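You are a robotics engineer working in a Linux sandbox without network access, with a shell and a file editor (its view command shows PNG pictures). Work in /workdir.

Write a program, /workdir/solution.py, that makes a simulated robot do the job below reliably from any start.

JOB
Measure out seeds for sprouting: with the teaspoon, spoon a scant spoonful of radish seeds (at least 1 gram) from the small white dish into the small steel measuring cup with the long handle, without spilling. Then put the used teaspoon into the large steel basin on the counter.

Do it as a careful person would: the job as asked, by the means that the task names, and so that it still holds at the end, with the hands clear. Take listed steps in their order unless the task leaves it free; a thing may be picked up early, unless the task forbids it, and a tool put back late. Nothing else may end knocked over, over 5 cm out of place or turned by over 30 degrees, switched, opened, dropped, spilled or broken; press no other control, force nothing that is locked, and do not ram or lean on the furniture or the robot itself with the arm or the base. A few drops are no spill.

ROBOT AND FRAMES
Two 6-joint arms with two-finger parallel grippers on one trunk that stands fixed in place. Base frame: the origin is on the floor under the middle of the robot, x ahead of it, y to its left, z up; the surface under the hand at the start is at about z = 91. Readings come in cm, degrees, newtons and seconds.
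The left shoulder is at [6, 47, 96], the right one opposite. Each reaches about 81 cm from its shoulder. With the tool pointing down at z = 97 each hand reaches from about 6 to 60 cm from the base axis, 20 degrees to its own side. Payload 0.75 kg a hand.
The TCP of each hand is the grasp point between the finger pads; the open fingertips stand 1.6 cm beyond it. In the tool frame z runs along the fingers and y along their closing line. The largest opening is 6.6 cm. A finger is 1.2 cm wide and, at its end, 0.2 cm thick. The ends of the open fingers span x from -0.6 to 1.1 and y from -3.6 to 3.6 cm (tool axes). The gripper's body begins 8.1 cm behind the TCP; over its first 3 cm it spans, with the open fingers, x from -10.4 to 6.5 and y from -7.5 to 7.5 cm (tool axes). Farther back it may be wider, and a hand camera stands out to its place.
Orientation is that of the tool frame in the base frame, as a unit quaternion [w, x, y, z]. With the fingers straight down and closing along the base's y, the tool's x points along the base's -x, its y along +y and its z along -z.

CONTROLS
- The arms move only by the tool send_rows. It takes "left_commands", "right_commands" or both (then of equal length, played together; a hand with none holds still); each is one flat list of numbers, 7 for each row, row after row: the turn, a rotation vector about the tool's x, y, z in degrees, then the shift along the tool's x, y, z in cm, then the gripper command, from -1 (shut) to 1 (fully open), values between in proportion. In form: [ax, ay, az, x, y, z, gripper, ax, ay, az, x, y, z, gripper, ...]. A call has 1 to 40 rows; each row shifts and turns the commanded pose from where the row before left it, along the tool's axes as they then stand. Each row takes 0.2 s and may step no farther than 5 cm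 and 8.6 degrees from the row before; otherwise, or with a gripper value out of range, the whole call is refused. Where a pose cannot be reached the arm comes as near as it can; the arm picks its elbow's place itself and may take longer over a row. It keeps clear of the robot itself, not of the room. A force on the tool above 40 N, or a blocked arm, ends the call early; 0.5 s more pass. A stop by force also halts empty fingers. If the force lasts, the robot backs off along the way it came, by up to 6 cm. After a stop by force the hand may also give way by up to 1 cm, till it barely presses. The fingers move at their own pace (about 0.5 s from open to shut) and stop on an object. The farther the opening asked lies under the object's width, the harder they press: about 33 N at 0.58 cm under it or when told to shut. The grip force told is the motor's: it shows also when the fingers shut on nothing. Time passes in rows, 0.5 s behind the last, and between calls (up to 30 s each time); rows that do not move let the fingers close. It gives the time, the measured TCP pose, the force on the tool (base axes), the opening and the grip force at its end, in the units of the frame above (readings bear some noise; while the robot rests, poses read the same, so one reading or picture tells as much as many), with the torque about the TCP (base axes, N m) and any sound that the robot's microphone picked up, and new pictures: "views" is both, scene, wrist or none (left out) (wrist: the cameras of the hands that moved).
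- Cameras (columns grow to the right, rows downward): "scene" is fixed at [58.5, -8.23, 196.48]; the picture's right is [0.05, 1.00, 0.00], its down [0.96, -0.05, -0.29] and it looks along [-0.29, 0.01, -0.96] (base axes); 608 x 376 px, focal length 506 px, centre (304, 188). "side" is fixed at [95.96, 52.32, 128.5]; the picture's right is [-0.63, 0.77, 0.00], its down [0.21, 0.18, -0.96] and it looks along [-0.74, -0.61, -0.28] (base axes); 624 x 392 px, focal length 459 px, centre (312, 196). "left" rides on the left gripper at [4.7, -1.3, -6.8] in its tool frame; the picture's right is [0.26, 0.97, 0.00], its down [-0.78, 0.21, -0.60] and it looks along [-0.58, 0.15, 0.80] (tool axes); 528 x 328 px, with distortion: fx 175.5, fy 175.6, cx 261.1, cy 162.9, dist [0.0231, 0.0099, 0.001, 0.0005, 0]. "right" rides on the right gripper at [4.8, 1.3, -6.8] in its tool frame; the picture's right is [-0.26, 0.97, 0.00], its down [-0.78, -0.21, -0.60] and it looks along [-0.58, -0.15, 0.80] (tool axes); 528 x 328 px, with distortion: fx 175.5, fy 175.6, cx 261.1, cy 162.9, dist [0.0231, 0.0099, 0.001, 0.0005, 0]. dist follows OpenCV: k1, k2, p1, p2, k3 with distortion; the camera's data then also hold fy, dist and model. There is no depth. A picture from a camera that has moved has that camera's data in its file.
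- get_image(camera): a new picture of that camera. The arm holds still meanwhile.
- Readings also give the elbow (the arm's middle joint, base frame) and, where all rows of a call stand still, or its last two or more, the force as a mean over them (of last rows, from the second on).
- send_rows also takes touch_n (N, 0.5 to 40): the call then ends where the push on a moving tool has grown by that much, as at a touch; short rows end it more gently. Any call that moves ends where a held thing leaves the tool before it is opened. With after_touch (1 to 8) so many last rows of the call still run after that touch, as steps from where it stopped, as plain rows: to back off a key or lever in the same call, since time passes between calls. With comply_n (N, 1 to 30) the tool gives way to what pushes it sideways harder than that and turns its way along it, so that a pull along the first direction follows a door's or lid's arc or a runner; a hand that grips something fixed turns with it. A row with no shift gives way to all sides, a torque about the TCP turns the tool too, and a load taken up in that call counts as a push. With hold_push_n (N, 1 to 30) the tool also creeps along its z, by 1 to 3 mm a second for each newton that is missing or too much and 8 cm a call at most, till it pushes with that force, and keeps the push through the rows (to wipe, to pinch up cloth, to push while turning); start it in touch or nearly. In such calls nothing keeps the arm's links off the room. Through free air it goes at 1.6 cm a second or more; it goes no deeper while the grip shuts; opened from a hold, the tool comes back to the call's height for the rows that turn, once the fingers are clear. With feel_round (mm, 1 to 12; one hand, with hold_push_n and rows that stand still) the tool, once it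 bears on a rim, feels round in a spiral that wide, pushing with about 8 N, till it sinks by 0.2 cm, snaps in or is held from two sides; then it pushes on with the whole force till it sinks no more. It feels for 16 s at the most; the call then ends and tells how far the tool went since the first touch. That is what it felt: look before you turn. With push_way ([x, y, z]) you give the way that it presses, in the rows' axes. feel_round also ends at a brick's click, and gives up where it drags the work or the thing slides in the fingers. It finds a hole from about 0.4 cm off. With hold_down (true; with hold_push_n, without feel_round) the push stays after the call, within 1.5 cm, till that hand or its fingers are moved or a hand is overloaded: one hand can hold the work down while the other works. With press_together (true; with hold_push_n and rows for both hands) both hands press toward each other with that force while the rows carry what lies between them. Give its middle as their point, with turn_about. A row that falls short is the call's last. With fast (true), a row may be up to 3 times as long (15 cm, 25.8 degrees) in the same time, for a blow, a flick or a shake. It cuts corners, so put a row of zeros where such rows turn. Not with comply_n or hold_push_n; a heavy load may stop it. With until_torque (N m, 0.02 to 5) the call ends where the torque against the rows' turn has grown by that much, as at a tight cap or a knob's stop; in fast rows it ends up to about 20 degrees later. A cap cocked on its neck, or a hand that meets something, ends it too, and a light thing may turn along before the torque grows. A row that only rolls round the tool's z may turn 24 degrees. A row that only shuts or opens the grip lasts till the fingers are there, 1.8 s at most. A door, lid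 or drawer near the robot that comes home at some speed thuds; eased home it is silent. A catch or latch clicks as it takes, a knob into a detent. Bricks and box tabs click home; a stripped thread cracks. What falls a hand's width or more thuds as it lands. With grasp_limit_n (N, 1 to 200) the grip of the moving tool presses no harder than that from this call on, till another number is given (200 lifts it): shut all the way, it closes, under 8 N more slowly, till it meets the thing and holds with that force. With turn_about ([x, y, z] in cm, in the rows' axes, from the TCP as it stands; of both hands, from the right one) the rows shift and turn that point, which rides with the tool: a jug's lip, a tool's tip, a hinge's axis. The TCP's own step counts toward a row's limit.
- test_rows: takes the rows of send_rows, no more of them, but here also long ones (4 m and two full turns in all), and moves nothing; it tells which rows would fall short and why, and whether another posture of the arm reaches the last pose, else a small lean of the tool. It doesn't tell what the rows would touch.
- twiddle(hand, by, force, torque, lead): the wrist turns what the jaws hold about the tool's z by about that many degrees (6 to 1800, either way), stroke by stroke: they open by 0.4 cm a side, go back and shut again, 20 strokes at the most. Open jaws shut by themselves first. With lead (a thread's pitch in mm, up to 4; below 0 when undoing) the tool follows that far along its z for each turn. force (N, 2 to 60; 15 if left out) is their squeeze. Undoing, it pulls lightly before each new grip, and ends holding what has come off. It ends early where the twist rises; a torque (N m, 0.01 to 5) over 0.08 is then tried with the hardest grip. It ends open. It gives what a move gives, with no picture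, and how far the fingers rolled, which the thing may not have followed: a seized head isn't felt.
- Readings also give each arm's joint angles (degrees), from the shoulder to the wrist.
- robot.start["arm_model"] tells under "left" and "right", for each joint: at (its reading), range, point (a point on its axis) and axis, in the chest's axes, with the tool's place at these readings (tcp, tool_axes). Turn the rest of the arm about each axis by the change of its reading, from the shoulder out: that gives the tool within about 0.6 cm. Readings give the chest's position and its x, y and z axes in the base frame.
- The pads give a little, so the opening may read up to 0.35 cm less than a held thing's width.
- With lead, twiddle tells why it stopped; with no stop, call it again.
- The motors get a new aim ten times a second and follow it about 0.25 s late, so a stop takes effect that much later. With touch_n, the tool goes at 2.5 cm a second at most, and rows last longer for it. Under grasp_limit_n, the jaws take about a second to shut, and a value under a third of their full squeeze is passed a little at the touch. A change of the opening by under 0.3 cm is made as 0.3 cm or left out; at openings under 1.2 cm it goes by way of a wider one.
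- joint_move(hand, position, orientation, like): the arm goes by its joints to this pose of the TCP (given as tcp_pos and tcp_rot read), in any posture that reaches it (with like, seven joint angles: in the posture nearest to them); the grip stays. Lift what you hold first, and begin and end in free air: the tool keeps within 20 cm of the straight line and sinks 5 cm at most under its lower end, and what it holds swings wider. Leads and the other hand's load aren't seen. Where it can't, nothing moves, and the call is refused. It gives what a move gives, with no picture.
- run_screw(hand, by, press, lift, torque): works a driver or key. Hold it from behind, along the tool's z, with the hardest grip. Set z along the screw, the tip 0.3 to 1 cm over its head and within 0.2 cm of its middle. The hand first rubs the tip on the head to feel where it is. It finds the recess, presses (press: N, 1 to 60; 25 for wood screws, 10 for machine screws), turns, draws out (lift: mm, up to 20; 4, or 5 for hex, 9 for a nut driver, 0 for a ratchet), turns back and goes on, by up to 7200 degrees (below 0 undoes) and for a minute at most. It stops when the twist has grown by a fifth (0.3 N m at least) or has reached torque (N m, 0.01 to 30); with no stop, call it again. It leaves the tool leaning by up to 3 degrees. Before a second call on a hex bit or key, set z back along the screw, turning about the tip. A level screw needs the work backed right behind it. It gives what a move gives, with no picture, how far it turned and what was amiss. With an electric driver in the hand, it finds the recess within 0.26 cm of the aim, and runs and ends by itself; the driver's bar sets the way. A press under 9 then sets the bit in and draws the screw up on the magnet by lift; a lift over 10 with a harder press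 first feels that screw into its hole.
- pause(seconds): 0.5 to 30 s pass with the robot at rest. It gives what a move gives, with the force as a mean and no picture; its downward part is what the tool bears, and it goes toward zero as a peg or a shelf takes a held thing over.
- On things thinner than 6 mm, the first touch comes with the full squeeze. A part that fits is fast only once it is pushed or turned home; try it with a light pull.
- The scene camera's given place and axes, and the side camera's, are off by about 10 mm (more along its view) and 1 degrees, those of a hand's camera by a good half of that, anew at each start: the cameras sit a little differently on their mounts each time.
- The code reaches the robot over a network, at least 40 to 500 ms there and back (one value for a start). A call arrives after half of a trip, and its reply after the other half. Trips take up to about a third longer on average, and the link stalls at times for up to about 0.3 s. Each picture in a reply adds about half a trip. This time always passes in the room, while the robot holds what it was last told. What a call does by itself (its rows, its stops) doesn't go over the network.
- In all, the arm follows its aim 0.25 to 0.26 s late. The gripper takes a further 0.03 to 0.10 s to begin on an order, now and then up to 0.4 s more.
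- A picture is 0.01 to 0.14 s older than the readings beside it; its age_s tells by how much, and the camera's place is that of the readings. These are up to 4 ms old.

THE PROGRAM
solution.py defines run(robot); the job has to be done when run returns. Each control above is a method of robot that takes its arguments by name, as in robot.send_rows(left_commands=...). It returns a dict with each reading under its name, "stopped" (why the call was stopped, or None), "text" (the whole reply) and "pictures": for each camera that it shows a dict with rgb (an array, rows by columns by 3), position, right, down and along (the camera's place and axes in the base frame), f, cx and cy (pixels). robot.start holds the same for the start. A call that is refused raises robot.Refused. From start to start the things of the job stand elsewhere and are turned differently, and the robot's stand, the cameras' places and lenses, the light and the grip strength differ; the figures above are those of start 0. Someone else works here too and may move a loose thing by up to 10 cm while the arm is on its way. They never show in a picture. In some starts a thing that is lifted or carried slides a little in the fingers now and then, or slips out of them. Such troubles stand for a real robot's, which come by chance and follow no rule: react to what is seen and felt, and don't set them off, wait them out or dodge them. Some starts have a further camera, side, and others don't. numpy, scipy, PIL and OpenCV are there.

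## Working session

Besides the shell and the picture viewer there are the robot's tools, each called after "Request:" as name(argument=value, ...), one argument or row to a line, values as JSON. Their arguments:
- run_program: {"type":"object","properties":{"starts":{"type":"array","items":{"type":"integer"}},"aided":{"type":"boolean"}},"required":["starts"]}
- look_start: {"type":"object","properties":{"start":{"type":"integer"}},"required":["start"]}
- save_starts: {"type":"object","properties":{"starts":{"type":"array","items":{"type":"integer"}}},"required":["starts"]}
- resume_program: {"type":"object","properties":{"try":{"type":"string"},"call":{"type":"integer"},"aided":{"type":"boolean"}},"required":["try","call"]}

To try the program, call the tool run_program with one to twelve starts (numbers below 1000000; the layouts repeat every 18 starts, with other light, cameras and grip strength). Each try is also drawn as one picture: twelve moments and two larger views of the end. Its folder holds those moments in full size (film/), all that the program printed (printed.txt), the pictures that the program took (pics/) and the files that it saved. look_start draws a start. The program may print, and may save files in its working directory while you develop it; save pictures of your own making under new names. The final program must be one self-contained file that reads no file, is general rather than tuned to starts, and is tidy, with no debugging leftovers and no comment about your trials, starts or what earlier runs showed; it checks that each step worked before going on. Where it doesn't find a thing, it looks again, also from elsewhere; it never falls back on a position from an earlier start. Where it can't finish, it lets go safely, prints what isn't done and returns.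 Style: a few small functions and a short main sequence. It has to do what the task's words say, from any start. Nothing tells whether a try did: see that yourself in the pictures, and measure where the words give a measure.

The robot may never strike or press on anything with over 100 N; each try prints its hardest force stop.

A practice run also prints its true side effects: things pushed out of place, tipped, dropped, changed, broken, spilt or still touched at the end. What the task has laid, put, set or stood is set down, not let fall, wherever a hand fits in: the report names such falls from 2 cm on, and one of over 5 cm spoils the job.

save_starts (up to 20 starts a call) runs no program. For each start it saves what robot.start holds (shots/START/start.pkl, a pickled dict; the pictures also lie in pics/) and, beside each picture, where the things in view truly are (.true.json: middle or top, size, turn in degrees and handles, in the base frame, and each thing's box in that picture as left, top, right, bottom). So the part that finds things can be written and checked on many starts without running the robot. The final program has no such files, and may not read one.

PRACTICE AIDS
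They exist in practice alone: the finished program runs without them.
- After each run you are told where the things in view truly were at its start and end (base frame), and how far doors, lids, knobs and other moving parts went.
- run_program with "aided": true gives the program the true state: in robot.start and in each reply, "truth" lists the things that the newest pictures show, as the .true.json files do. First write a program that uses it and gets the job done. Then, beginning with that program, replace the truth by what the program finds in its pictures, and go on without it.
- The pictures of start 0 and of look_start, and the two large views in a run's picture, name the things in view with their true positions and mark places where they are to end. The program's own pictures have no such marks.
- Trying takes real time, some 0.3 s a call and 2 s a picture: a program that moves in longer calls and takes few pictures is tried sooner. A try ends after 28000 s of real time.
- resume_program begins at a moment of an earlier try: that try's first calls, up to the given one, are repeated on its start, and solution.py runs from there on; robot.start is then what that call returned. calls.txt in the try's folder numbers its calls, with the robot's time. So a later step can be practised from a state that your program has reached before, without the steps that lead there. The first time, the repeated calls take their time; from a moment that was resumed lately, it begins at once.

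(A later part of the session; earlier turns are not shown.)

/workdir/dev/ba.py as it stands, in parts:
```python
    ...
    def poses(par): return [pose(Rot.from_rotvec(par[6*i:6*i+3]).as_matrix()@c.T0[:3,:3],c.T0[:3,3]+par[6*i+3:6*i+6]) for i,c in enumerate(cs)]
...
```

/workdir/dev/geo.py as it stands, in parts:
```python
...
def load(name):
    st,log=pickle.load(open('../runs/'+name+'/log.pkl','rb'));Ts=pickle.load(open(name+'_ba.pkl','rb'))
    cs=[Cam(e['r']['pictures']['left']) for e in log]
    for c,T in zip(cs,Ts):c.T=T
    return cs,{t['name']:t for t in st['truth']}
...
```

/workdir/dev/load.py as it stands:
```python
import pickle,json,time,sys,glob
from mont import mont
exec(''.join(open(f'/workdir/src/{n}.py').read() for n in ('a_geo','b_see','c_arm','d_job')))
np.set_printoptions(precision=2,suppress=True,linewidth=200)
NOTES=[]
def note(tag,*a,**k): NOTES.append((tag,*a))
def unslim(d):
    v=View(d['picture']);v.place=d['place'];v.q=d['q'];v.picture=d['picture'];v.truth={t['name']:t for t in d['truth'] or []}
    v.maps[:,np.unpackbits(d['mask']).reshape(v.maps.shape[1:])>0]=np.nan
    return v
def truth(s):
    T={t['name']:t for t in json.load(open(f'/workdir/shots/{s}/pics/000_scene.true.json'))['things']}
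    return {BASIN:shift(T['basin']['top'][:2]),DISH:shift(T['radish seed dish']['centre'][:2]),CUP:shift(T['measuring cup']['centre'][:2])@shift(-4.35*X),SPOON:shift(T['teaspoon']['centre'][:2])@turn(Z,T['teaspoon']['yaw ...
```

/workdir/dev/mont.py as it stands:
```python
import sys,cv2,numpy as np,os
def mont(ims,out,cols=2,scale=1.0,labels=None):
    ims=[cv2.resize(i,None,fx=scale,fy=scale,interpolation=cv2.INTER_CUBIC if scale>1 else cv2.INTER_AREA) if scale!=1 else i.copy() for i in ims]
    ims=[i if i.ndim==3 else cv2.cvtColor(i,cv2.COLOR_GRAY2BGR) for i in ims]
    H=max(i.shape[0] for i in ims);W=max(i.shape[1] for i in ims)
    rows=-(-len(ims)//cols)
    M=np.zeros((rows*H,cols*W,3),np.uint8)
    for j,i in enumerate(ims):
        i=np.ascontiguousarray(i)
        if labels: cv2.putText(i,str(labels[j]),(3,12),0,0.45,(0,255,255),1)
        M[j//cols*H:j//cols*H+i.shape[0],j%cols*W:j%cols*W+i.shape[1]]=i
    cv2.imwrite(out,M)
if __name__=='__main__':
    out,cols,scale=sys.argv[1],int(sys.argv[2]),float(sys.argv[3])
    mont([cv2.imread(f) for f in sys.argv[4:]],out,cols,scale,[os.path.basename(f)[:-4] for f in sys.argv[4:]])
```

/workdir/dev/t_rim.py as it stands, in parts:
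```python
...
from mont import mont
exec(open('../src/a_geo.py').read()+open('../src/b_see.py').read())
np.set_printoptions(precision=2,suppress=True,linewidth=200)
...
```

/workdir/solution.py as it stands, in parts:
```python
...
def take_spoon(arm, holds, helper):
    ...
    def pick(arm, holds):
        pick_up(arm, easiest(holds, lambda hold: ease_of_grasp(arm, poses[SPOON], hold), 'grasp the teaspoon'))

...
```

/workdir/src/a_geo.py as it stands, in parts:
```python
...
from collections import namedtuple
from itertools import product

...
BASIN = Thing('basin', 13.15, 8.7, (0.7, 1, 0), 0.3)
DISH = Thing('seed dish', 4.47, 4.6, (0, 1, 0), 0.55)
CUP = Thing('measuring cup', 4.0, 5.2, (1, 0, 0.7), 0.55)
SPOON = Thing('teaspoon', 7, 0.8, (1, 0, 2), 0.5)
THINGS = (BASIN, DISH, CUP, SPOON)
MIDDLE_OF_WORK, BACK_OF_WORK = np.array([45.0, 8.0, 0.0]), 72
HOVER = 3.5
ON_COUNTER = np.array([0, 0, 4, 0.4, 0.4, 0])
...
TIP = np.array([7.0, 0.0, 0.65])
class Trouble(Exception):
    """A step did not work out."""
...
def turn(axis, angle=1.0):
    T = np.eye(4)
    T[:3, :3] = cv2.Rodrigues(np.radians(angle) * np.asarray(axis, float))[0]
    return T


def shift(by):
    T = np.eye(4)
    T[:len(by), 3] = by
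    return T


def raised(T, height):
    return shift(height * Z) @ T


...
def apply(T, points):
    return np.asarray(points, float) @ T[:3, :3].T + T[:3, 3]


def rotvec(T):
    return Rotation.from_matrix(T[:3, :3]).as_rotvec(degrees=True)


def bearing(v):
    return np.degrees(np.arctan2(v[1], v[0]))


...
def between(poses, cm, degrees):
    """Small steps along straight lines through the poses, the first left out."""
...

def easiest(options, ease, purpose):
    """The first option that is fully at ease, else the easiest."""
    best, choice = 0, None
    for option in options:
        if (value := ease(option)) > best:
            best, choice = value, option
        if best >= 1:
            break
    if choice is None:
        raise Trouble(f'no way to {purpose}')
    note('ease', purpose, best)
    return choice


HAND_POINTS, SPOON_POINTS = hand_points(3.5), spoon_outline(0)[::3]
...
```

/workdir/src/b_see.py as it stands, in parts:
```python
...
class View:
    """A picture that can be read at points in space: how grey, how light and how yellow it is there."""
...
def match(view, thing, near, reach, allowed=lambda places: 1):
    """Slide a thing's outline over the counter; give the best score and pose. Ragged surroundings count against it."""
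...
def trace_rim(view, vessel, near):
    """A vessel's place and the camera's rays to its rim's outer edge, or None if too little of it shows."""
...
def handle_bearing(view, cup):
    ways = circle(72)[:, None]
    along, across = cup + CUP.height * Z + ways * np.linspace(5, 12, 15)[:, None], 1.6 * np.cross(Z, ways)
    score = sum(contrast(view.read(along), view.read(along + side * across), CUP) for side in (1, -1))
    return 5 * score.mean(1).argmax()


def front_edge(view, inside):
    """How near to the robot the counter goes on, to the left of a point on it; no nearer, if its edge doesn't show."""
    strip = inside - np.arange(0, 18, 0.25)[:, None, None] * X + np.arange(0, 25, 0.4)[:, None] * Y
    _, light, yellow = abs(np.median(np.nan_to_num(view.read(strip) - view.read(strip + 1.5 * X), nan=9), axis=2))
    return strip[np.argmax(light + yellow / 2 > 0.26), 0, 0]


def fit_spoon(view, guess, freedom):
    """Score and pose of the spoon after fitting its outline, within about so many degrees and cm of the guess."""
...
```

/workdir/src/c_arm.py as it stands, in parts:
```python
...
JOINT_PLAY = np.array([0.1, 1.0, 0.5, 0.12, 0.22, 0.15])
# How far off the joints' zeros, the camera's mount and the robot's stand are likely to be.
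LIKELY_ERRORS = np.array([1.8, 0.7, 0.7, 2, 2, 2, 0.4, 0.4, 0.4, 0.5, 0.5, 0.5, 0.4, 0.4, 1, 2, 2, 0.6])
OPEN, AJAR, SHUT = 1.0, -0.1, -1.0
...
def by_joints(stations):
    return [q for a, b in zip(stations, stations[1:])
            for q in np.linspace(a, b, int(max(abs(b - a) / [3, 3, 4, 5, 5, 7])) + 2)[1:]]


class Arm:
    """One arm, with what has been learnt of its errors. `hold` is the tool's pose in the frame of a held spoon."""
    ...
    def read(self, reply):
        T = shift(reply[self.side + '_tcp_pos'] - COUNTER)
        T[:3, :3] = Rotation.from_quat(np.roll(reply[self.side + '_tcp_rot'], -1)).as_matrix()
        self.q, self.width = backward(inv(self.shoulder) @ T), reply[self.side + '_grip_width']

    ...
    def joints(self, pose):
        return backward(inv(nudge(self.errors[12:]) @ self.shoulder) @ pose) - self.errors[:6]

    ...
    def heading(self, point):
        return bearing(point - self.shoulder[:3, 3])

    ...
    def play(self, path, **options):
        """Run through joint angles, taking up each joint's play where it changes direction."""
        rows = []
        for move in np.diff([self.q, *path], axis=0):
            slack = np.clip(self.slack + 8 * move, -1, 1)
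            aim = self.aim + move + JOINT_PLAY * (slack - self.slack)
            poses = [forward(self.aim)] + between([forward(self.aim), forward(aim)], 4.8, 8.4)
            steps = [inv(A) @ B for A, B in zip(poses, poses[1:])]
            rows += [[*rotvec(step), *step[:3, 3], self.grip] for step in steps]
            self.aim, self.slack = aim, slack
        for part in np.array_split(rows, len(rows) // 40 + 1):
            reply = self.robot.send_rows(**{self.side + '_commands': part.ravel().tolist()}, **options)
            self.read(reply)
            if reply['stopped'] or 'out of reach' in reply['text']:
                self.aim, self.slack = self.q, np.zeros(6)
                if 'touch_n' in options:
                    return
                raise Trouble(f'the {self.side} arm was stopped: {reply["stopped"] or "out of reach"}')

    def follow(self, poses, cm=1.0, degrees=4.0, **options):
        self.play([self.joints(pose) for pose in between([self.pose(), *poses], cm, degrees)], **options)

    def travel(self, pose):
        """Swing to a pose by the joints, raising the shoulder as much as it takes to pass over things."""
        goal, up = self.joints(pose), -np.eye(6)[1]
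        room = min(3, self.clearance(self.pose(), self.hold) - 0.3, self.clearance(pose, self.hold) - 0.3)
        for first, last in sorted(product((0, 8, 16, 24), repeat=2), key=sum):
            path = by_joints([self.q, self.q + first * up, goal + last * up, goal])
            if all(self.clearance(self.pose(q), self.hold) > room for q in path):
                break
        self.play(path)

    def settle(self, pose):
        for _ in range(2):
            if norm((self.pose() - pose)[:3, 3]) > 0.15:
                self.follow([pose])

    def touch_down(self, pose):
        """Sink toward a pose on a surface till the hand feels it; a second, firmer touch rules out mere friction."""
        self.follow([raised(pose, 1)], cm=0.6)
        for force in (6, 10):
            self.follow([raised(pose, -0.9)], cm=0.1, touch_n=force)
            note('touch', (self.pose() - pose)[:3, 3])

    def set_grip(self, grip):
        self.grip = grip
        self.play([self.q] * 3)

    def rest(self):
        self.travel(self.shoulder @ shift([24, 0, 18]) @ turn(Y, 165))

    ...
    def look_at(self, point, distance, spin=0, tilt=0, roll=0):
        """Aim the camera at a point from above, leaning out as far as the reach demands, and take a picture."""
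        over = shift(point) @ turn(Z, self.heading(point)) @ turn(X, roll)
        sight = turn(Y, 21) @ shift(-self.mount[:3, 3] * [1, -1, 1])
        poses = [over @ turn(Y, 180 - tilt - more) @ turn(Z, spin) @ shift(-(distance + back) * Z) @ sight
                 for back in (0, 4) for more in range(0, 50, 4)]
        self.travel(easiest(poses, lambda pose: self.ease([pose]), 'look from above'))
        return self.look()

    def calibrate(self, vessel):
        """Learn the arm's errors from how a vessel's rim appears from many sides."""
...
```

View /workdir/pics/m2.png

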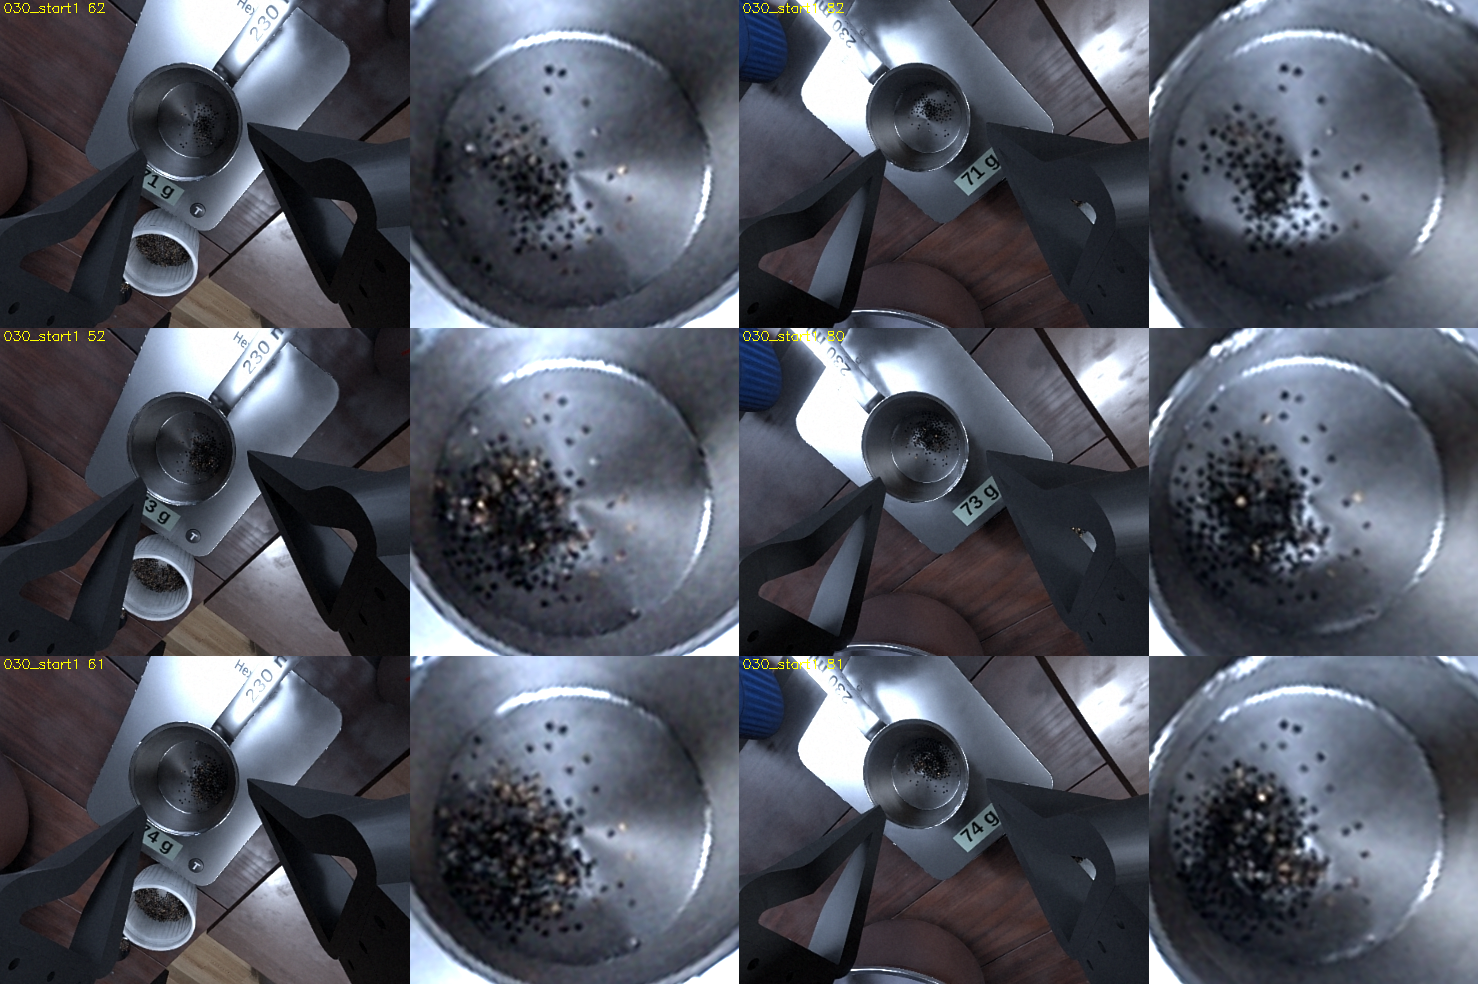

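View /workdir/pics/m.png

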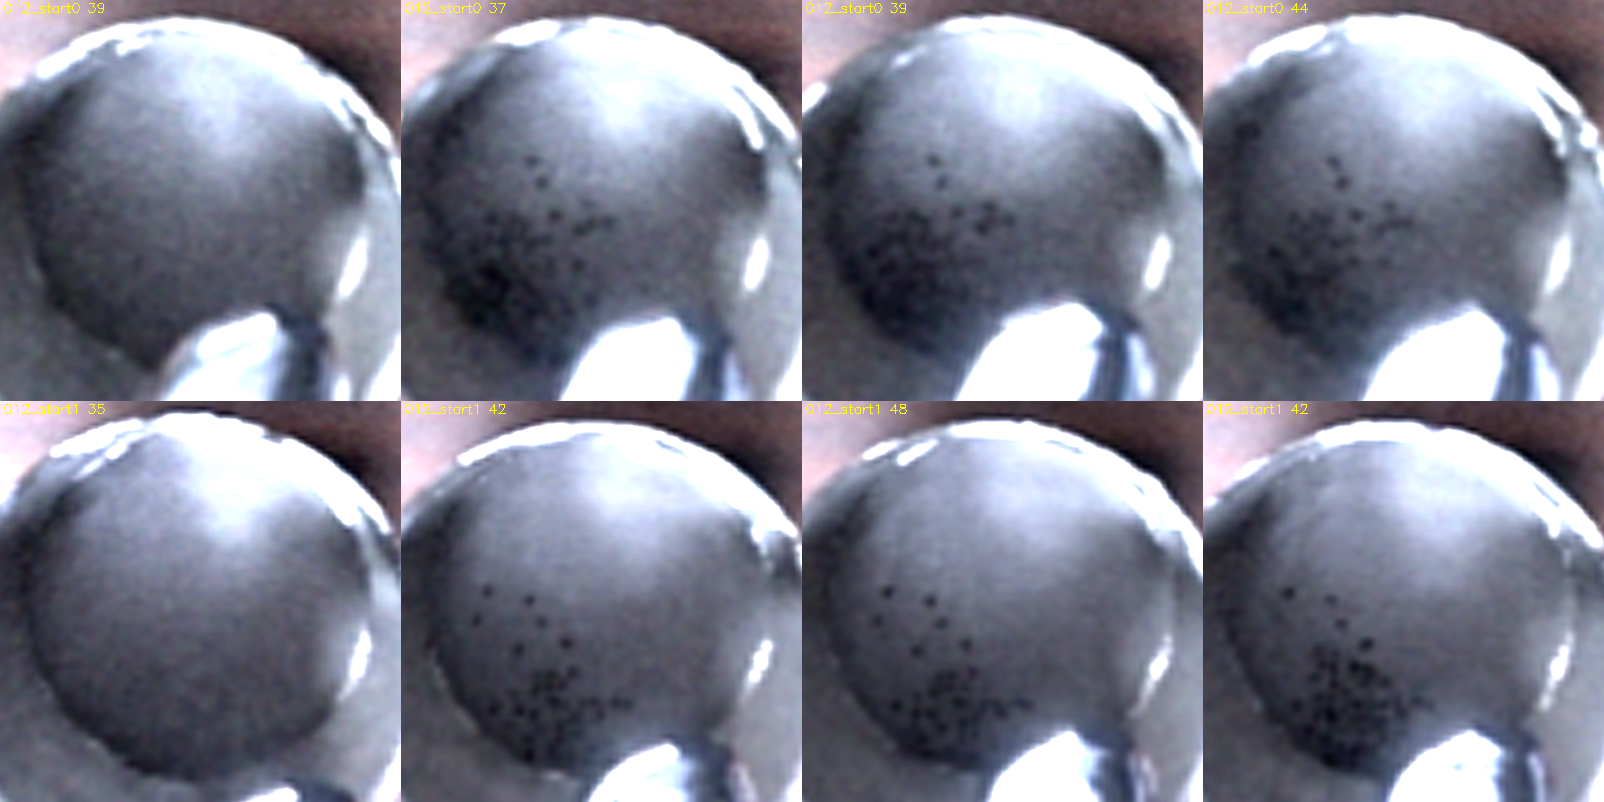

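```bash
cd /workdir && cp -r src src_v1 && python3 - <<'EOF'
s=open('src/c_arm.py').read()
s=s.replace("""            self.read(reply)
            if reply['stopped'] or 'out of reach' in reply['text']:
                self.aim, self.slack = self.q, np.zeros(6)
                if 'touch_n' in options:
                    return
                raise Trouble(f'the {self.side} arm was stopped: {reply["stopped"] or "out of reach"}')
""","""            self.read(reply)
            stopped = reply['stopped'] or 'out of reach' in reply['text'] and 'out of reach'
            if stopped:
                self.aim, self.slack = self.q, np.zeros(6)
            if self.hold is not None and self.width < 0.25:
                self.hold = None
                raise Trouble(f'the teaspoon is not in the {self.side} hand')
            if stopped and 'touch_n' in options:
                return
            if stopped:
                raise Trouble(f'the {self.side} arm was stopped: {stopped}')
""")
s=s.replace("""    def rest(self):
""","""    def withdraw(self):
        \"\"\"Come straight up from among the things.\"\"\"
        if self.pose()[2, 3] < 15:
            self.play(np.linspace(self.q, self.q + 11 * SHOULDER_UP, 10))

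    def rest(self):
""")
s=s.replace("goal, up = self.joints(pose), -np.eye(6)[1]","goal = self.joints(pose)").replace("first * up, goal + last * up","first * SHOULDER_UP, goal + last * SHOULDER_UP")
s=s.replace("# How far off","SHOULDER_UP = -np.eye(6)[1]\n# How far off")
open('src/c_arm.py','w').write(s)
s=open('src/a_geo.py').read()
s=s.replace("\n\n\n\n\ndef easiest","\n\n\ndef easiest").replace("(1, 0, 2), 0.5)","(1, 0, 2), 0.56)").replace("from itertools","from contextlib import suppress\nfrom itertools")
open('src/a_geo.py','w').write(s)
EOF
cat > src/d_job.py <<'EOF'


# ---------------------------------------------------------------- the things on the counter

class Counter:
    """Where the things stand, and in which directions the spoon has already ploughed through the seeds."""

    def __init__(self, robot):
        self.robot, self.poses, self.front, self.furrows = robot, {}, None, []

    def place(self, thing):
        return self.poses[thing][:3, 3]

    def walls(self, entered):
        """Centre, inner radius, outer radius and height of all that stands in the way."""
        for thing, pose in self.poses.items():
            if thing not in (SPOON, entered):
                yield pose[:3, 3], 11 if thing is BASIN else -9, thing.radius + 0.3, thing.height + 0.2
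            if thing is CUP:
                yield from ((apply(pose, x * X), -9, 1.7, thing.height + 0.2) for x in (6, 8.5, 11))

    def clearance(self, points, entered=None):
        least = BACK_OF_WORK - points[:, 0].max()
        for centre, inner, outer, height in self.walls(entered):
            r = norm(points[:, :2] - centre[:2], axis=1)
            least = min(least, np.maximum(np.maximum(r - outer, inner - r), points[:, 2] - height).min())
        return least

    def room_for(self, spoon):
        """1 or more where the spoon can lie well clear of the front edge and of the other things."""
        points = apply(spoon, SPOON_POINTS)
        return min(points[:, 0].min() - self.front, self.clearance(points),
                   norm(spoon[:3, 3] - self.place(BASIN)) - BASIN.radius) / 3

    def look(self):
        return View(self.robot.get_image(camera='scene')['pictures']['scene'])

    def survey(self, views):
        """Find every thing anew, going on to further views while one is missing."""
        found = {}

        def allowed(places):
            taken = [norm(places - pose[:3, 3], axis=-1) < thing.radius + 1 for thing, pose in found.items()]
            return ~np.any(taken + [abs(places[..., 0] - MIDDLE_OF_WORK[0]) > 25], axis=0)

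        for view in views:
            for thing in [thing for thing in THINGS if thing not in found]:
                score, pose = match(view, thing, MIDDLE_OF_WORK, 30 if thing is SPOON else 42, allowed)
                note('survey', thing.name, score, pose[:2, 3], bearing(pose[:, 0]))
                if score > thing.least_score:
                    found[thing] = pose @ turn(Z, handle_bearing(view, pose[:3, 3]) if thing is CUP else 0)
            self.poses.update(found)
            if len(found) == len(THINGS):
                self.front = front_edge(view, self.place(BASIN) + [-7, 15, 0])
                note('front', self.front, self.front - self.place(CUP)[0], view=view)
                return
        raise Trouble('cannot find the ' + ' or the '.join(thing.name for thing in THINGS if thing not in found))

    def has_moved(self, vessel):
        """Whether the fixed camera now sees a vessel elsewhere; if so, that becomes its place."""
        view = self.look()
        score, pose = match(view, vessel, self.place(vessel), 12)
        note('moved?', vessel.name, score, pose[:3, 3] - self.place(vessel), view=view, place=self.place(vessel))
        if norm(pose[:3, 3] - self.place(vessel)) < 1.2:
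            return False
        if score < vessel.least_score:
            raise Trouble(f'the {vessel.name} is not where it was')
        self.place(vessel)[:] = pose[:3, 3]
        return True


def overviews(left, right):
    """The counter from the fixed camera, then from each hand."""
    yield left.counter.look()
    for arm, aside in ((left, 0), (left, 20), (right, -20)):
        view = arm.look_at(MIDDLE_OF_WORK + aside * Y, 35)
        arm.rest()
        yield view


def locate(arm, vessel, spin=0):
    """Look closely at a vessel and correct its place."""
    place = arm.counter.place(vessel)
    view = arm.look_at(place + vessel.height * Z, 6 + 1.7 * vessel.radius, spin)
    rim = trace_rim(view, vessel, place)
    note('locate', vessel.name, rim and rim[0] - place, spin, views=[view], vessel=vessel, place=place)
    if not rim:
        raise Trouble(f'the {vessel.name} is not where it was')
    place[:] = rim[0]
    return view


# ---------------------------------------------------------------- handling the spoon

def grasp(x, lean, yaw=0, roll=0):
    """The tool's pose in the spoon's frame: fingertips on the counter at x, leaning so far toward the bowl."""
    height = 0.9 * abs(np.sin(np.radians(lean)))
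    return shift([x, 0, height]) @ turn(Z, yaw) @ turn(X, roll) @ turn(Y, 180 - lean) @ shift(-1.6 * Z)


SCOOPING_HOLDS = [grasp(-3.5, lean) for lean in (40, 35, 44, 30, 25)]
CARRYING_HOLDS = [grasp(-2.5, lean, yaw) for lean in (0, 10, -10, 20, -20, 30, -30) for yaw in (0, 180)]


def ease_of_grasp(arm, spoon, holds):
    return max(arm.ease([spoon @ hold, raised(spoon @ hold, HOVER)]) for hold in holds)


def pick_up(arm, holds):
    spoon = arm.counter.poses[SPOON]
    hold = easiest(holds, lambda hold: ease_of_grasp(arm, spoon, [hold]), 'grasp the teaspoon')
    view = arm.look_at(spoon[:3, 3], 19, spin=np.clip(arm.joints(spoon @ hold)[5], -120, 120))
    score, spoon = fit_spoon(view, match(view, SPOON, spoon[:3, 3], 3)[1], ON_COUNTER)
    note('spoon', score, spoon[:2, 3], bearing(spoon[:, 0]), view=view, spoon=spoon)
    if score < 0.4 or ease_of_grasp(arm, spoon, [hold]) < -0.2:
        raise Trouble('the teaspoon is not where it was')
    arm.grip = AJAR
    arm.travel(raised(spoon @ hold, HOVER))
    arm.settle(raised(spoon @ hold, HOVER))
    view = arm.look()
    score, again = fit_spoon(view, spoon, ON_COUNTER / 2)
    note('hover', score, (inv(spoon) @ again)[:2, 3], bearing((inv(spoon) @ again)[:, 0]), view=view, spoon=again)
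    if score < 0.3:
        raise Trouble('the teaspoon is not where it was')
    arm.touch_down(spoon @ hold)
    arm.set_grip(SHUT)
    measured = inv(spoon) @ arm.pose()
    arm.hold = shift((measured - hold)[:3, 3] * [1, 0, 1]) @ hold @ turn(Y, rotvec(inv(hold) @ measured)[1])
    note('grasped', arm.side, arm.width, (measured - hold)[:3, 3], rotvec(measured @ inv(hold)), arm=arm)
    arm.follow([raised(arm.pose(), HOVER)])
    note('lifted', arm.width, arm=arm)


def set_down(arm, spoon):
    arm.travel(raised(spoon @ arm.hold, HOVER))
    note('over', arm.width, arm=arm)
    arm.touch_down(spoon @ arm.hold)
    note('down', arm.width, (arm.pose() - spoon @ arm.hold)[:3, 3], arm=arm)
    arm.hold, arm.counter.poses[SPOON] = None, spoon
    arm.set_grip(AJAR)
    arm.follow([raised(arm.pose(), HOVER)])


def lay_out(arm, taker, holds):
    """Lay the held spoon on the counter where the taker can get it by one of the holds."""
    def ease(spoon):
        room = arm.counter.room_for(spoon)
        if room > 0:
            room = min(room, ease_of_grasp(arm, spoon, [arm.hold]))
        return min(room, ease_of_grasp(taker, spoon, holds)) if room > 0 else 0

    spots = product(arm.counter.front + np.arange(2, 24, 1.5), np.arange(-14, 24, 1.5), range(-180, 180, 15))
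    spoons = sorted((shift([x, y]) @ turn(Z, yaw) for x, y, yaw in spots), key=lambda s: norm(s @ arm.hold - here))
    set_down(arm, easiest(spoons, ease, 'lay the teaspoon out'))


def take_spoon(arm, holds, helper):
    """Get the spoon into this hand by one of the holds; the helper first lays it out for that if need be."""
    if ease_of_grasp(arm, arm.counter.poses[SPOON], holds) < 0.3:
        pick_up(helper, CARRYING_HOLDS)
        lay_out(helper, arm, holds)
    if helper is not arm:
        helper.rest()
    pick_up(arm, holds)


def spoon_paths(arm, vessel, strokes, rolls=(0,)):
    """Spoon poses for strokes given as (tip ahead of the vessel's centre, tip's height, pitch), from many sides."""
    place = arm.counter.place(vessel)
    return [[shift(place) @ turn(Z, arm.heading(place) + yaw) @ shift([ahead, 0, height]) @ turn(X, roll * (pitch > 20))
             @ turn(Y, pitch) @ shift(-TIP) for ahead, height, pitch in stroke]
            for roll in rolls for stroke in strokes for yaw in sorted(range(-180, 180, 10), key=abs)]


def stroke_ease(arm, hold, vessel, strokes):
    return max(arm.ease(path @ hold, hold, vessel) for path in spoon_paths(arm, vessel, strokes))


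def best_holds(arm, holds, vessel, strokes):
    """Those of the holds with which the arm can best make one of the strokes."""
    eases = [stroke_ease(arm, hold, vessel, strokes) for hold in holds]
    return [hold for hold, ease in zip(holds, eases) if ease > max(eases) - 0.25]


def come_over(arm, vessel, strokes, rolls=(0,), avoid=()):
    """Carry the spoon level to above a vessel, following it if it is moved; give the stroke's poses from there on."""
    def ease(path):
        apart = [0.3 + norm(path[0][:, 0] - way) for way in avoid]
        return min(apart + [1]) * arm.ease(path @ arm.hold, arm.hold, vessel)

    for _ in range(3):
        path = easiest(spoon_paths(arm, vessel, strokes, rolls), ease, f'reach into the {vessel.name}')
        arm.travel(path[0] @ arm.hold)
        arm.settle(path[0] @ arm.hold)
        note('above', vessel.name, arm.width, len(path), arm=arm)
        if not arm.counter.has_moved(vessel):
            return path
    raise Trouble(f'the {vessel.name} keeps moving')


# ---------------------------------------------------------------- the job

# The tip bears ever more on the dish's floor; the pitch is as flat as the near rim, under the handle, lets it be.
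ABOVE = (2, 9, -4)
SWEEP = [(-1, 0.5, 53), (0, 0.4, 45), (1, 0.2, 39), (2, 0, 34.5), (3.15, -0.2, 31)]
RISE = [(3.25, 1.1, 23), (3.3, 3, 11), (3.2, 4.5, 0), (3, 6, -4), ABOVE]
SCOOPS = [[ABOVE, (SWEEP[i][0], 6, SWEEP[i][2] - 15), *SWEEP[i:], *RISE] for i in range(3)]
POUR = [ABOVE, (1.2, 6.4, 8), (0.7, 4.2, 32), (0.5, 3.2, 50), (0.5, 7, 30), ABOVE]
SET_DOWNS = [[(ahead, 13, 0), (ahead, 1.05, 0)] for ahead in (7, 6.3, 7.7, 5.5, 8.5)]


def spoon_seeds(arm):
    """Move one spoonful from the dish to the cup; each further one is dug from another side and a little deeper."""
    furrows = arm.counter.furrows
    scoop = come_over(arm, DISH, SCOOPS, avoid=furrows)
    arm.follow(raised(scoop @ arm.hold, -0.25 * min(len(furrows), 2)), cm=0.4, degrees=2)
    furrows.append(scoop[0][:, 0])
    note('risen', arm.width, arm=arm)
    arm.follow(come_over(arm, CUP, [POUR], rolls=(0, 15, -15, 30, -30)) @ arm.hold, cm=0.5, degrees=3)
    note('poured', arm.width, arm=arm)


def enough_seeds(arm):
    for spin in (-140, 140):
        locate(arm, CUP, spin)
    return bool(arm.counter.furrows)


def basin_hand(left, right):
    """The arm that can lay the spoon in the basin, and the holds by which it can."""
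    holds = [hold for hold in CARRYING_HOLDS if stroke_ease(left, hold, BASIN, SET_DOWNS) > 0.7]
    return (left, holds) if holds else (right, best_holds(right, CARRYING_HOLDS, BASIN, SET_DOWNS))


def measure_out_seeds(left, right):
    left.calibrate(DISH)
    while not enough_seeds(left):
        if len(left.counter.furrows) >= 4:
            raise Trouble('too few seeds show in the measuring cup')
        taker, holds = basin_hand(left, right)
        locate(left, DISH, 140)
        take_spoon(left, best_holds(left, SCOOPING_HOLDS, DISH, SCOOPS[1:2]), left)
        spoon_seeds(left)
        lay_out(left, taker, holds)


def put_spoon_in_basin(left, right):
    arm, holds = basin_hand(left, right)
    arm.calibrate(BASIN)
    take_spoon(arm, holds, left)
    spoon = come_over(arm, BASIN, SET_DOWNS)[-1]
    set_down(arm, spoon)
    for spin in (0, 140):
        view = arm.look_at(spoon[:3, 3], 21, spin)
        score, seen = fit_spoon(view, spoon, ON_COUNTER)
        note('laid', score, (inv(spoon) @ seen)[:2, 3], view=view, spoon=seen)


def free_hands(left, right):
    """Lift both hands out of the way, laying down the spoon if one holds it."""
    for arm in (left, right):
        arm.withdraw()
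        if arm.hold is not None:
            lay_out(arm, arm, [arm.hold])
        arm.rest()


def attempt(step, left, right):
    """Whether a step could be done; after each mishap it begins anew, with empty hands and a fresh look."""
    for _ in range(6):
        try:
            free_hands(left, right)
            left.counter.survey(overviews(left, right))
            step(left, right)
            return True
        except Trouble as trouble:
            print(f'Setback: {trouble}.')
            note('TROUBLE', str(trouble), left.width, right.width)
    return False


def run(robot):
    counter = Counter(robot)
    left, right = Arm(robot, 'left', counter), Arm(robot, 'right', counter)
    if not attempt(measure_out_seeds, left, right):
        print('Not done: the seeds are not measured out, and the teaspoon is not in the basin.')
    elif not attempt(put_spoon_in_basin, left, right):
        print('Not done: the teaspoon is not in the basin.')
    with suppress(Trouble):
        free_hands(left, right)
    note('end', view=counter.look())
EOF
python3 - <<'EOF'
s=open('/workdir/src/d_job.py').read()
s=s.replace("    spots = product(arm.counter.front","    here = arm.pose()\n    spots = product(arm.counter.front")
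open('/workdir/src/d_job.py','w').write(s)
s=open('/workdir/src/c_arm.py').read()
s=s.replace("        self.travel(easiest(poses, lambda pose: self.ease([pose]), 'look from above'))","        self.grip = OPEN\n        self.travel(easiest(poses, lambda pose: self.ease([pose]), 'look from above'))")
open('/workdir/src/c_arm.py','w').write(s)
EOF
cat > dev/t_plan.py <<'EOF'
import load
from load import *
ST=pickle.load(open('../shots/0/start.pkl','rb'))
class Rb:
    start=ST
    def get_image(camera): return ST
def desc(h): return f"({np.degrees(np.arcsin(h[0,2])):.0f}{'f' if h[1,1]<0 else ''},{np.degrees(np.arcsin(h[2,1])):.0f})"
def pick_up(arm,holds):
    S=arm.counter.poses[SPOON];hold=easiest(holds, lambda hold: ease_of_grasp(arm, S, [hold]), 'grasp the teaspoon')
    arm.hold=hold; arm.q=arm.joints(raised(S@hold,HOVER)); out.append(f'{arm.side[0]}pick{desc(hold)} {NOTES[-1][2]:.2f}')
def set_down(arm,S):
    e=NOTES[-1][2]; arm.travel(raised(S@arm.hold,HOVER)); arm.hold=None; arm.counter.poses[SPOON]=S; out.append(f'lay{S[:2,3].round()},{bearing(S[:,0]):.0f} {e if isinstance(e,(int,float)) else 1:.2f}')
def play(s,path,**k):
    if s.hold is not None:
        t=max(np.degrees(np.arccos(min(1,(s.pose(q)@inv(s.hold))[2,2]))) for q in path);cl=min(s.clearance(s.pose(q),s.hold) for q in path)
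        if t>9 or cl<0.8: out.append(f'[tilt{t:.0f} cl{cl:.1f}]')
    s.q=path[-1]
_co=come_over
def come_over(arm,vessel,*a,**k):
    p=_co(arm,vessel,*a,**k);out.append(f'{vessel.name[-4:]}{len(p)},{bearing(p[0][:,0]):.0f},r{np.degrees(np.arcsin(p[len(p)//2][2,1])):.0f} {NOTES[-2][2]:.2f}');return p
load.pick_up,load.set_down,load.come_over=pick_up,set_down,come_over; Arm.rest=lambda s:None;Arm.play=play;Arm.follow=lambda s,p,**k:setattr(s,'q',s.joints(p[-1]));Counter.has_moved=lambda s,v:False
rng=np.random.default_rng(0);N=int(sys.argv[1]);bad=0
for n in range(N):
    s=n%18
    c=Counter(Rb);c.poses=truth(s);edge=c.place(CUP)[0]-24;out=[]
    if N>18:
        while 1:
            c.poses=truth(s);k=[SPOON,SPOON,DISH,CUP][rng.integers(4)];a=rng.uniform(0,7);d=rng.uniform(4,10)*np.array([np.cos(a),np.sin(a)])
            c.poses[k]=shift(d)@c.poses[k]@turn(Z,rng.uniform(-25,25))
            if c.place(SPOON)[0]>edge+3 and c.clearance(apply(c.poses[SPOON],SPOON_POINTS))>1 and norm(c.place(SPOON)-c.place(BASIN))>13 and norm(c.place(DISH)-c.place(CUP))>10 and norm(c.place(DISH)-c.place(BASIN))>19:break
        out.append(f'{k.name} {c.place(k)[:2].round()} {bearing(c.poses[k][:,0]):.0f} cl{c.clearance(apply(c.poses[SPOON],SPOON_POINTS)):.1f}')
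    c.front=edge+1.5;L,R=Arm(Rb,'left',c),Arm(Rb,'right',c);t0=time.time();ok=1
    try:
        taker,holds=basin_hand(L,R)
        take_spoon(L,best_holds(L,SCOOPING_HOLDS,DISH,SCOOPS[1:2]),L)
        spoon_seeds(L);lay_out(L,taker,holds);take_spoon(taker,holds,L);set_down(taker,come_over(taker,BASIN,SET_DOWNS)[-1])
    except Trouble as t: out.append(str(t).upper());ok=0;bad+=1
    if N==18 or not ok: print(s,' | '.join(out if N==18 else out[:2]+out[-1:]).replace(' 1.00','').replace(',r0','').replace(',0)',')'),f'{time.time()-t0:.0f}s')
print(bad,'of',N)
EOF
cd dev && python3 t_plan.py 18
```

```text
0 lpick(40) | [tilt34 cl2.6] | dish12,-62 | [tilt12 cl3.2] |  cup6,-34 | [tilt16 cl3.1] | lay[32. 12.],-105 | rpick(-30f) | asin2,-40 | lay[ 44. -15.],-40 6.59 3s
1 lpick(35) | [tilt12 cl3.6] | dish11,-54 | [tilt12 cl3.3] |  cup6,-18 | [tilt16 cl3.3] | lay[32. 12.],-105 | rpick(-30f) | asin2,-48 | lay[ 44. -13.],-48 6.59 4s
2 lpick(30) | dish12,1 | [tilt19 cl3.3] |  cup6,-37 | [tilt16 cl3.1] | lay[37.  8.],-105 | rpick(-30f) | asin2,-82 | lay[ 49. -13.],-82 6.59 3s
3 lpick(40) | dish11,-14 | [tilt12 cl3.2] |  cup6,-32 | lay[35.  8.],-90 | rpick(-30f) | asin2,-66 | lay[ 49. -18.],-66 6.59 3s
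4 lpick(40) 0.45 | dish10,-61 | [tilt12 cl3.3] |  cup6,-32 | [tilt16 cl3.2] | lay[37.  8.],-105 | rpick(-30f) | asin2,-66 | lay[ 49. -18.],-66 6.59 3s
5 lpick(0) 0.40 | lay[42.  8.],-45 | lpick(30) | dish12,5 | [tilt12 cl3.3] |  cup6,-18 | [tilt16 cl3.3] | lay[32. 12.],-105 | rpick(-30f) | asin2,-48 | lay[ 44. -13.],-48 6.59 4s
6 lpick(40) | [tilt12 cl3.6] | dish11,-64 | [tilt12 cl3.3] |  cup6,-34 | [tilt12 cl3.5] | lay[32. 12.],-105 | rpick(-30f) | [tilt10 cl4.0] | asin2,-33 | lay[ 44. -18.],-33 6.59 3s
7 lpick(30) | [tilt12 cl3.6] | dish11,-26 | [tilt12 cl3.3] |  cup6,-11 | lay[34. 10.],-90 0.40 | rpick(-30f) 0.40 | asin2,-137 0.80 | lay[51. -6.],-137 6.59 4s
8 lpick(25) 0.60 | [tilt23 cl3.0] | dish12,10 | [tilt12 cl3.0] |  cup6,-44 | [tilt16 cl3.3] | lay[32. 12.],-105 | rpick(-30f) | [tilt13 cl4.0] | asin2,-13 | lay[ 36. -16.],-13 6.59 3s
9 lpick(44) 0.92 | dish12,-55 | [tilt11 cl3.2] |  cup6,-38 | [tilt16 cl3.3] | lay[30. 12.],-90 | rpick(-30f) | asin2,-48 | lay[ 44. -13.],-48 6.59 3s
10 lpick(0) 0.40 | lay[43.  8.],-30 | lpick(35) | [tilt12 cl3.0] | dish12,-39 |  cup6,-11 | [tilt16 cl3.3] | lay[35. 10.],-105 0.69 | rpick(-30f) 0.98 | asin2,-47 | lay[ 43. -12.],-47 6.59 5s
11 lpick(40) | [tilt19 cl3.6] | dish11,-62 | [tilt12 cl3.3] |  cup6,-28 | [tilt12 cl3.9] | lay[32. 12.],-105 | rpick(-30f) | [tilt13 cl3.6] | asin2,-12 | lay[ 36. -14.],-12 6.59 4s
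12 lpick(0) | lay[38. 10.],0 | lpick(40) | dish12,-13 | [tilt20 cl3.3] |  cup6,-28 | [tilt12 cl3.4] | lay[32. 12.],-105 | rpick(-30f) | asin2,-46 | lay[ 42. -12.],-46 6.59 3s
13 lpick(0) | lay[35.  8.],-105 | lpick(35) | [tilt12 cl2.2] | dish12,-48 | [tilt12 cl3.3] |  cup6,-18 | [tilt16 cl3.3] | lay[32. 12.],-105 | rpick(-30f) | asin2,-48 | lay[ 44. -13.],-48 6.59 4s
14 lpick(44) | [tilt12 cl3.6] | dish10,-53 | [tilt11 cl3.3] |  cup6,-35 | [tilt11 cl3.4] | lay[40.  8.],-120 0.31 | rpick(-30f) 0.40 | asin2,-61 | lay[ 46. -14.],-61 6.59 4s
15 lpick(40) | [tilt12 cl2.6] | dish10,-67 | [tilt12 cl3.3] |  cup6,-34 | [tilt12 cl3.7] | lay[32. 12.],-105 | rpick(-30f) | [tilt16 cl4.0] | asin2,-9 | lay[ 36. -20.],-9 6.59 4s
16 lpick(30) | [tilt11 cl3.1] | dish12,-81 | [tilt12 cl3.3] |  cup6,-18 | [tilt16 cl3.3] | lay[32. 12.],-105 | rpick(-30f) | [tilt13 cl4.0] | asin2,-15 | lay[ 37. -16.],-15 6.59 4s
17 lpick(0) 0.40 | lay[44. 14.],-45 | lpick(30) | dish11,-29 |  cup6,-11 | NO WAY TO LAY THE TEASPOON OUT 5s
1 of 18
```

```bash
cd /workdir && python3 - <<'EOF'
s=open('src/c_arm.py').read()
a=s.index("    def travel(self, pose):"); b=s.index("    def settle(")
s=s[:a]+'''    def travel(self, pose):
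        """Go straight to a pose if the way is free; else swing there by the joints, high enough to pass over things."""
        if self.ease(between([self.pose(), pose], 1.5, 5), self.hold) > 0.7 * self.ease([self.pose(), pose], self.hold) > 0:
            return self.follow([pose], 1.5, 5)
        goal = self.joints(pose)
        room = min(3, self.clearance(self.pose(), self.hold) - 0.3, self.clearance(pose, self.hold) - 0.3)
        for first, last in sorted(product((0, 8, 16, 24), repeat=2), key=sum):
            path = by_joints([self.q, self.q + first * SHOULDER_UP, goal + last * SHOULDER_UP, goal])
            if all(self.clearance(self.pose(q), self.hold) > room for q in path):
                break
        self.play(path)

'''+s[b:]
s=s.replace('''        if self.ease(between([self.pose(), pose], 1.5, 5), self.hold) > 0.7 * self.ease([self.pose(), pose], self.hold) > 0:
            return self.follow([pose], 1.5, 5)
        goal = self.joints(pose)
        room = min(3, self.clearance(self.pose(), self.hold) - 0.3, self.clearance(pose, self.hold) - 0.3)
''','''        ends, goal = [self.pose(), pose], self.joints(pose)
        if self.hold is not None and self.ease(between(ends, 1.5, 5), self.hold) > 0.7 * self.ease(ends, self.hold) > 0:
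            return self.follow([pose], 1.5, 5)
        room = min([3] + [self.clearance(end, self.hold) - 0.3 for end in ends])
''').replace("Go straight to a pose if the way is free; else swing there by the joints, high enough to pass over things.","Carry a spoon straight to a pose if the way is free; else swing there, high enough to pass over things.")
open('src/c_arm.py','w').write(s)
s=open('src/d_job.py').read()
s=s.replace("return min(apart + [1]) * arm.ease(path @ arm.hold, arm.hold, vessel)","return min(apart + [2 * arm.ease(path @ arm.hold, arm.hold, vessel)])")
open('src/d_job.py','w').write(s)
EOF
cd dev && cat > t_b.py <<'EOF'
from load import *
ST=pickle.load(open('../shots/0/start.pkl','rb'))
class Rb:
    start=ST
    def get_image(camera): return ST
for s in range(18):
    c=Counter(Rb);c.poses=truth(s);L,R=Arm(Rb,'left',c),Arm(Rb,'right',c)
    H=[(l,y,r) for r in (0,-20,20) for l in (0,10,-10,20,-20,30,-30) for y in (0,180)]
    e=[stroke_ease(L,grasp(-2.5,*h),BASIN,SET_DOWNS) for h in H]
    e2=[stroke_ease(R,grasp(-2.5,*h),BASIN,SET_DOWNS[:3]) for h in H[:14]]
    print(s,c.place(BASIN)[:2],c.place(DISH)[:2],c.place(CUP)[:2],H[np.argmax(e)],round(max(e),2),np.round(e2,1))
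EOF
python3 t_b.py
```

```text
0 [ 44.4 -14.9] [43.9 13.3] [47.85 28.  ] (0, 0, 0) -1.05 [ 1.   1.   0.6  1.   1.   1.  -0.2  1.  -0.1  0.4 -0.   1.  -0.2 -0. ]
1 [ 44. -13.] [45.4  9.6] [47.85 33.  ] (-30, 180, 20) -0.62 [ 1.   1.   0.6  1.   1.   1.  -0.2  1.  -0.   0.4 -0.6  1.  -0.1 -0.2]
2 [ 49. -13.] [51.2 21.7] [52.85 33.  ] (0, 0, 0) -1.05 [ 0.6  0.6  0.6 -0.1 -0.1  1.  -0.2  1.  -0.1  0.4 -0.1  1.  -0.1 -0.1]
3 [ 49. -18.] [52.3 15.3] [52.85 28.  ] (0, 0, 0) -1.05 [ 1.   1.   0.6  1.   1.   1.  -0.2  1.  -0.3  0.4 -0.6  1.  -0.2 -0.2]
4 [ 49. -18.] [50.6  8.6] [52.85 28.  ] (0, 0, 0) -1.05 [ 1.   1.   0.6  1.   1.   1.  -0.2  1.  -0.3  0.4 -0.6  1.  -0.2 -0.2]
5 [ 44. -13.] [48.7 16.6] [47.85 33.  ] (-30, 180, 20) -0.62 [ 1.   1.   0.6  1.   1.   1.  -0.2  1.  -0.   0.4 -0.6  1.  -0.1 -0.2]
6 [ 44. -18.] [46.9  7. ] [47.85 28.  ] (0, 0, 0) -1.05 [ 1.   1.   0.6  1.   1.   1.  -0.2  1.  -0.1  0.4 -0.3  1.  -0.1 -0.2]
7 [51.2 -5.5] [54.  23.7] [52.85 38.  ] (-30, 180, 20) -0.04 [-1.  -1.  -1.  -1.  -1.  -1.  -0.2 -1.  -1.   0.4 -0.2  0.8 -0.2 -0.2]
8 [ 35.6 -15.5] [44.8 14.1] [47.85 28.  ] (-30, 180, -20) -0.01 [ 1.   1.   0.6  1.   1.   1.  -0.   1.  -0.3  0.4 -0.2  1.  -0.1 -0.2]
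9 [ 44. -13.] [44.7 20.4] [47.85 33.  ] (-30, 180, 20) -0.62 [ 1.   1.   0.6  1.   1.   1.  -0.2  1.  -0.   0.4 -0.6  1.  -0.1 -0.2]
10 [ 43.4 -12.4] [49.7 22.3] [52.85 38.  ] (-30, 180, -20) -0.17 [ 1.   1.   0.6  1.   1.   1.  -0.1  1.  -0.3  0.4 -0.6  1.  -0.1 -0.2]
11 [ 35.5 -14.1] [48.   8.6] [47.85 33.  ] (-30, 180, -20) -0.01 [ 1.   1.   0.6  1.   1.   1.  -0.   1.  -0.3  0.4 -0.3  1.  -0.1 -0.2]
12 [ 42.4 -11.8] [48.7 19. ] [47.85 33.  ] (-30, 180, -20) -0.01 [ 1.   1.   0.6  1.   1.   1.  -0.   1.  -0.   0.4 -0.4  1.  -0.1 -0.2]
13 [ 44. -13.] [47.4 14.2] [47.85 33.  ] (-30, 180, 20) -0.62 [ 1.   1.   0.6  1.   1.   1.  -0.2  1.  -0.   0.4 -0.6  1.  -0.1 -0.2]
14 [ 46.3 -13.8] [57.2 13.9] [57.85 33.  ] (0, 0, 0) -1.05 [ 1.   1.   0.6  1.   1.   1.  -0.1  1.  -0.1  0.4 -0.1  1.  -0.1 -0.1]
15 [ 36.4 -20.2] [46.   3.9] [47.85 28.  ] (0, 0, 0) -1.05 [ 1.   1.   0.6  1.   1.   1.  -0.   1.  -0.3  0.4 -0.1  1.  -0.  -0.1]
16 [ 36.6 -15.9] [45.4 12.8] [47.85 33.  ] (-30, 180, 20) -0.15 [ 1.   1.   0.6  1.   1.   1.  -0.1  1.  -0.3  0.4 -0.1  1.  -0.  -0.1]
17 [40.7 -6.2] [53.3 20.7] [52.85 38.  ] (30, 180, 0) 0.19 [ 1.   1.   0.6  0.8  0.7  1.  -0.2  1.  -0.3  0.4 -0.6  1.  -0.2 -0.2]
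```

```bash
cd /workdir && python3 - <<'EOF'
s=open('src/d_job.py').read()
s=s.replace("SET_DOWNS = [[(ahead, 13, 0), (ahead, 1.05, 0)] for ahead in (7, 6.3, 7.7, 5.5, 8.5)]","SET_DOWNS = [[(7 + 2 * off, 12, 0), (7 + off, 1.05, 0)] for off in (0, -0.7, 0.7, -1.5, 1.5)]")
s=s.replace("BASIN, SET_DOWNS) > 0.7]","BASIN, SET_DOWNS) > 0.4]")
open('src/d_job.py','w').write(s)
EOF
cd dev && python3 t_b.py | cut -c1-75 | tail -11; python3 t_plan.py 18; nproc; (timeout 560 python3 t_plan.py 108)
```

```text
7 [51.2 -5.5] [54.  23.7] [52.85 38.  ] (30, 0, -20) -0.02 [-1.  -1.  -0.5 
8 [ 35.6 -15.5] [44.8 14.1] [47.85 28.  ] (30, 0, 0) -0.04 [ 1.   1.   0.6 
9 [ 44. -13.] [44.7 20.4] [47.85 33.  ] (-30, 180, -20) -0.1 [ 1.   1.   0.
10 [ 43.4 -12.4] [49.7 22.3] [52.85 38.  ] (-30, 180, -20) -0.08 [ 1.   1. 
11 [ 35.5 -14.1] [48.   8.6] [47.85 33.  ] (-30, 180, -20) -0.0 [ 1.   1.  
12 [ 42.4 -11.8] [48.7 19. ] [47.85 33.  ] (30, 0, 0) -0.04 [ 1.   1.   0.6
13 [ 44. -13.] [47.4 14.2] [47.85 33.  ] (-30, 180, -20) -0.1 [ 1.   1.   0
14 [ 46.3 -13.8] [57.2 13.9] [57.85 33.  ] (-30, 180, -20) -0.79 [ 1.   1. 
15 [ 36.4 -20.2] [46.   3.9] [47.85 28.  ] (0, 0, 0) -1.05 [ 1.   1.   0.6 
16 [ 36.6 -15.9] [45.4 12.8] [47.85 33.  ] (-30, 180, -20) -0.28 [ 1.   1. 
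17 [40.7 -6.2] [53.3 20.7] [52.85 38.  ] (30, 180, 0) 0.47 [ 1.   1.   0.6 
2Traceback (most recent call last):
  File "/workdir/dev/t_plan.py", line 36, in <module>
    spoon_seeds(L);lay_out(L,taker,holds);take_spoon(taker,holds,L);set_down(taker,come_over(taker,BASIN,SET_DOWNS)[-1])
    ~~~~~~~~~~~^^^
  File "<string>", line 675, in spoon_seeds
  File "/workdir/dev/t_plan.py", line 20, in come_over
    p=_co(arm,vessel,*a,**k);out.append(f'{vessel.name[-4:]}{len(p)},{bearing(p[0][:,0]):.0f},r{np.degrees(np.arcsin(p[len(p)//2][2,1])):.0f} {NOTES[-2][2]:.2f}');return p
  File "<string>", line 649, in come_over
  File "<string>", line 378, in travel
TypeError: <lambda>() takes 2 positional arguments but 4 were given
Traceback (most recent call last):
  File "/workdir/dev/t_plan.py", line 36, in <module>
    spoon_seeds(L);lay_out(L,taker,holds);take_spoon(taker,holds,L);set_down(taker,come_over(taker,BASIN,SET_DOWNS)[-1])
    ~~~~~~~~~~~^^^
  File "<string>", line 675, in spoon_seeds
  File "/workdir/dev/t_plan.py", line 20, in come_over
    p=_co(arm,vessel,*a,**k);out.append(f'{vessel.name[-4:]}{len(p)},{bearing(p[0][:,0]):.0f},r{np.degrees(np.arcsin(p[len(p)//2][2,1])):.0f} {NOTES[-2][2]:.2f}');return p
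  File "<string>", line 649, in come_over
  File "<string>", line 378, in travel
TypeError: <lambda>() takes 2 positional arguments but 4 were given
```

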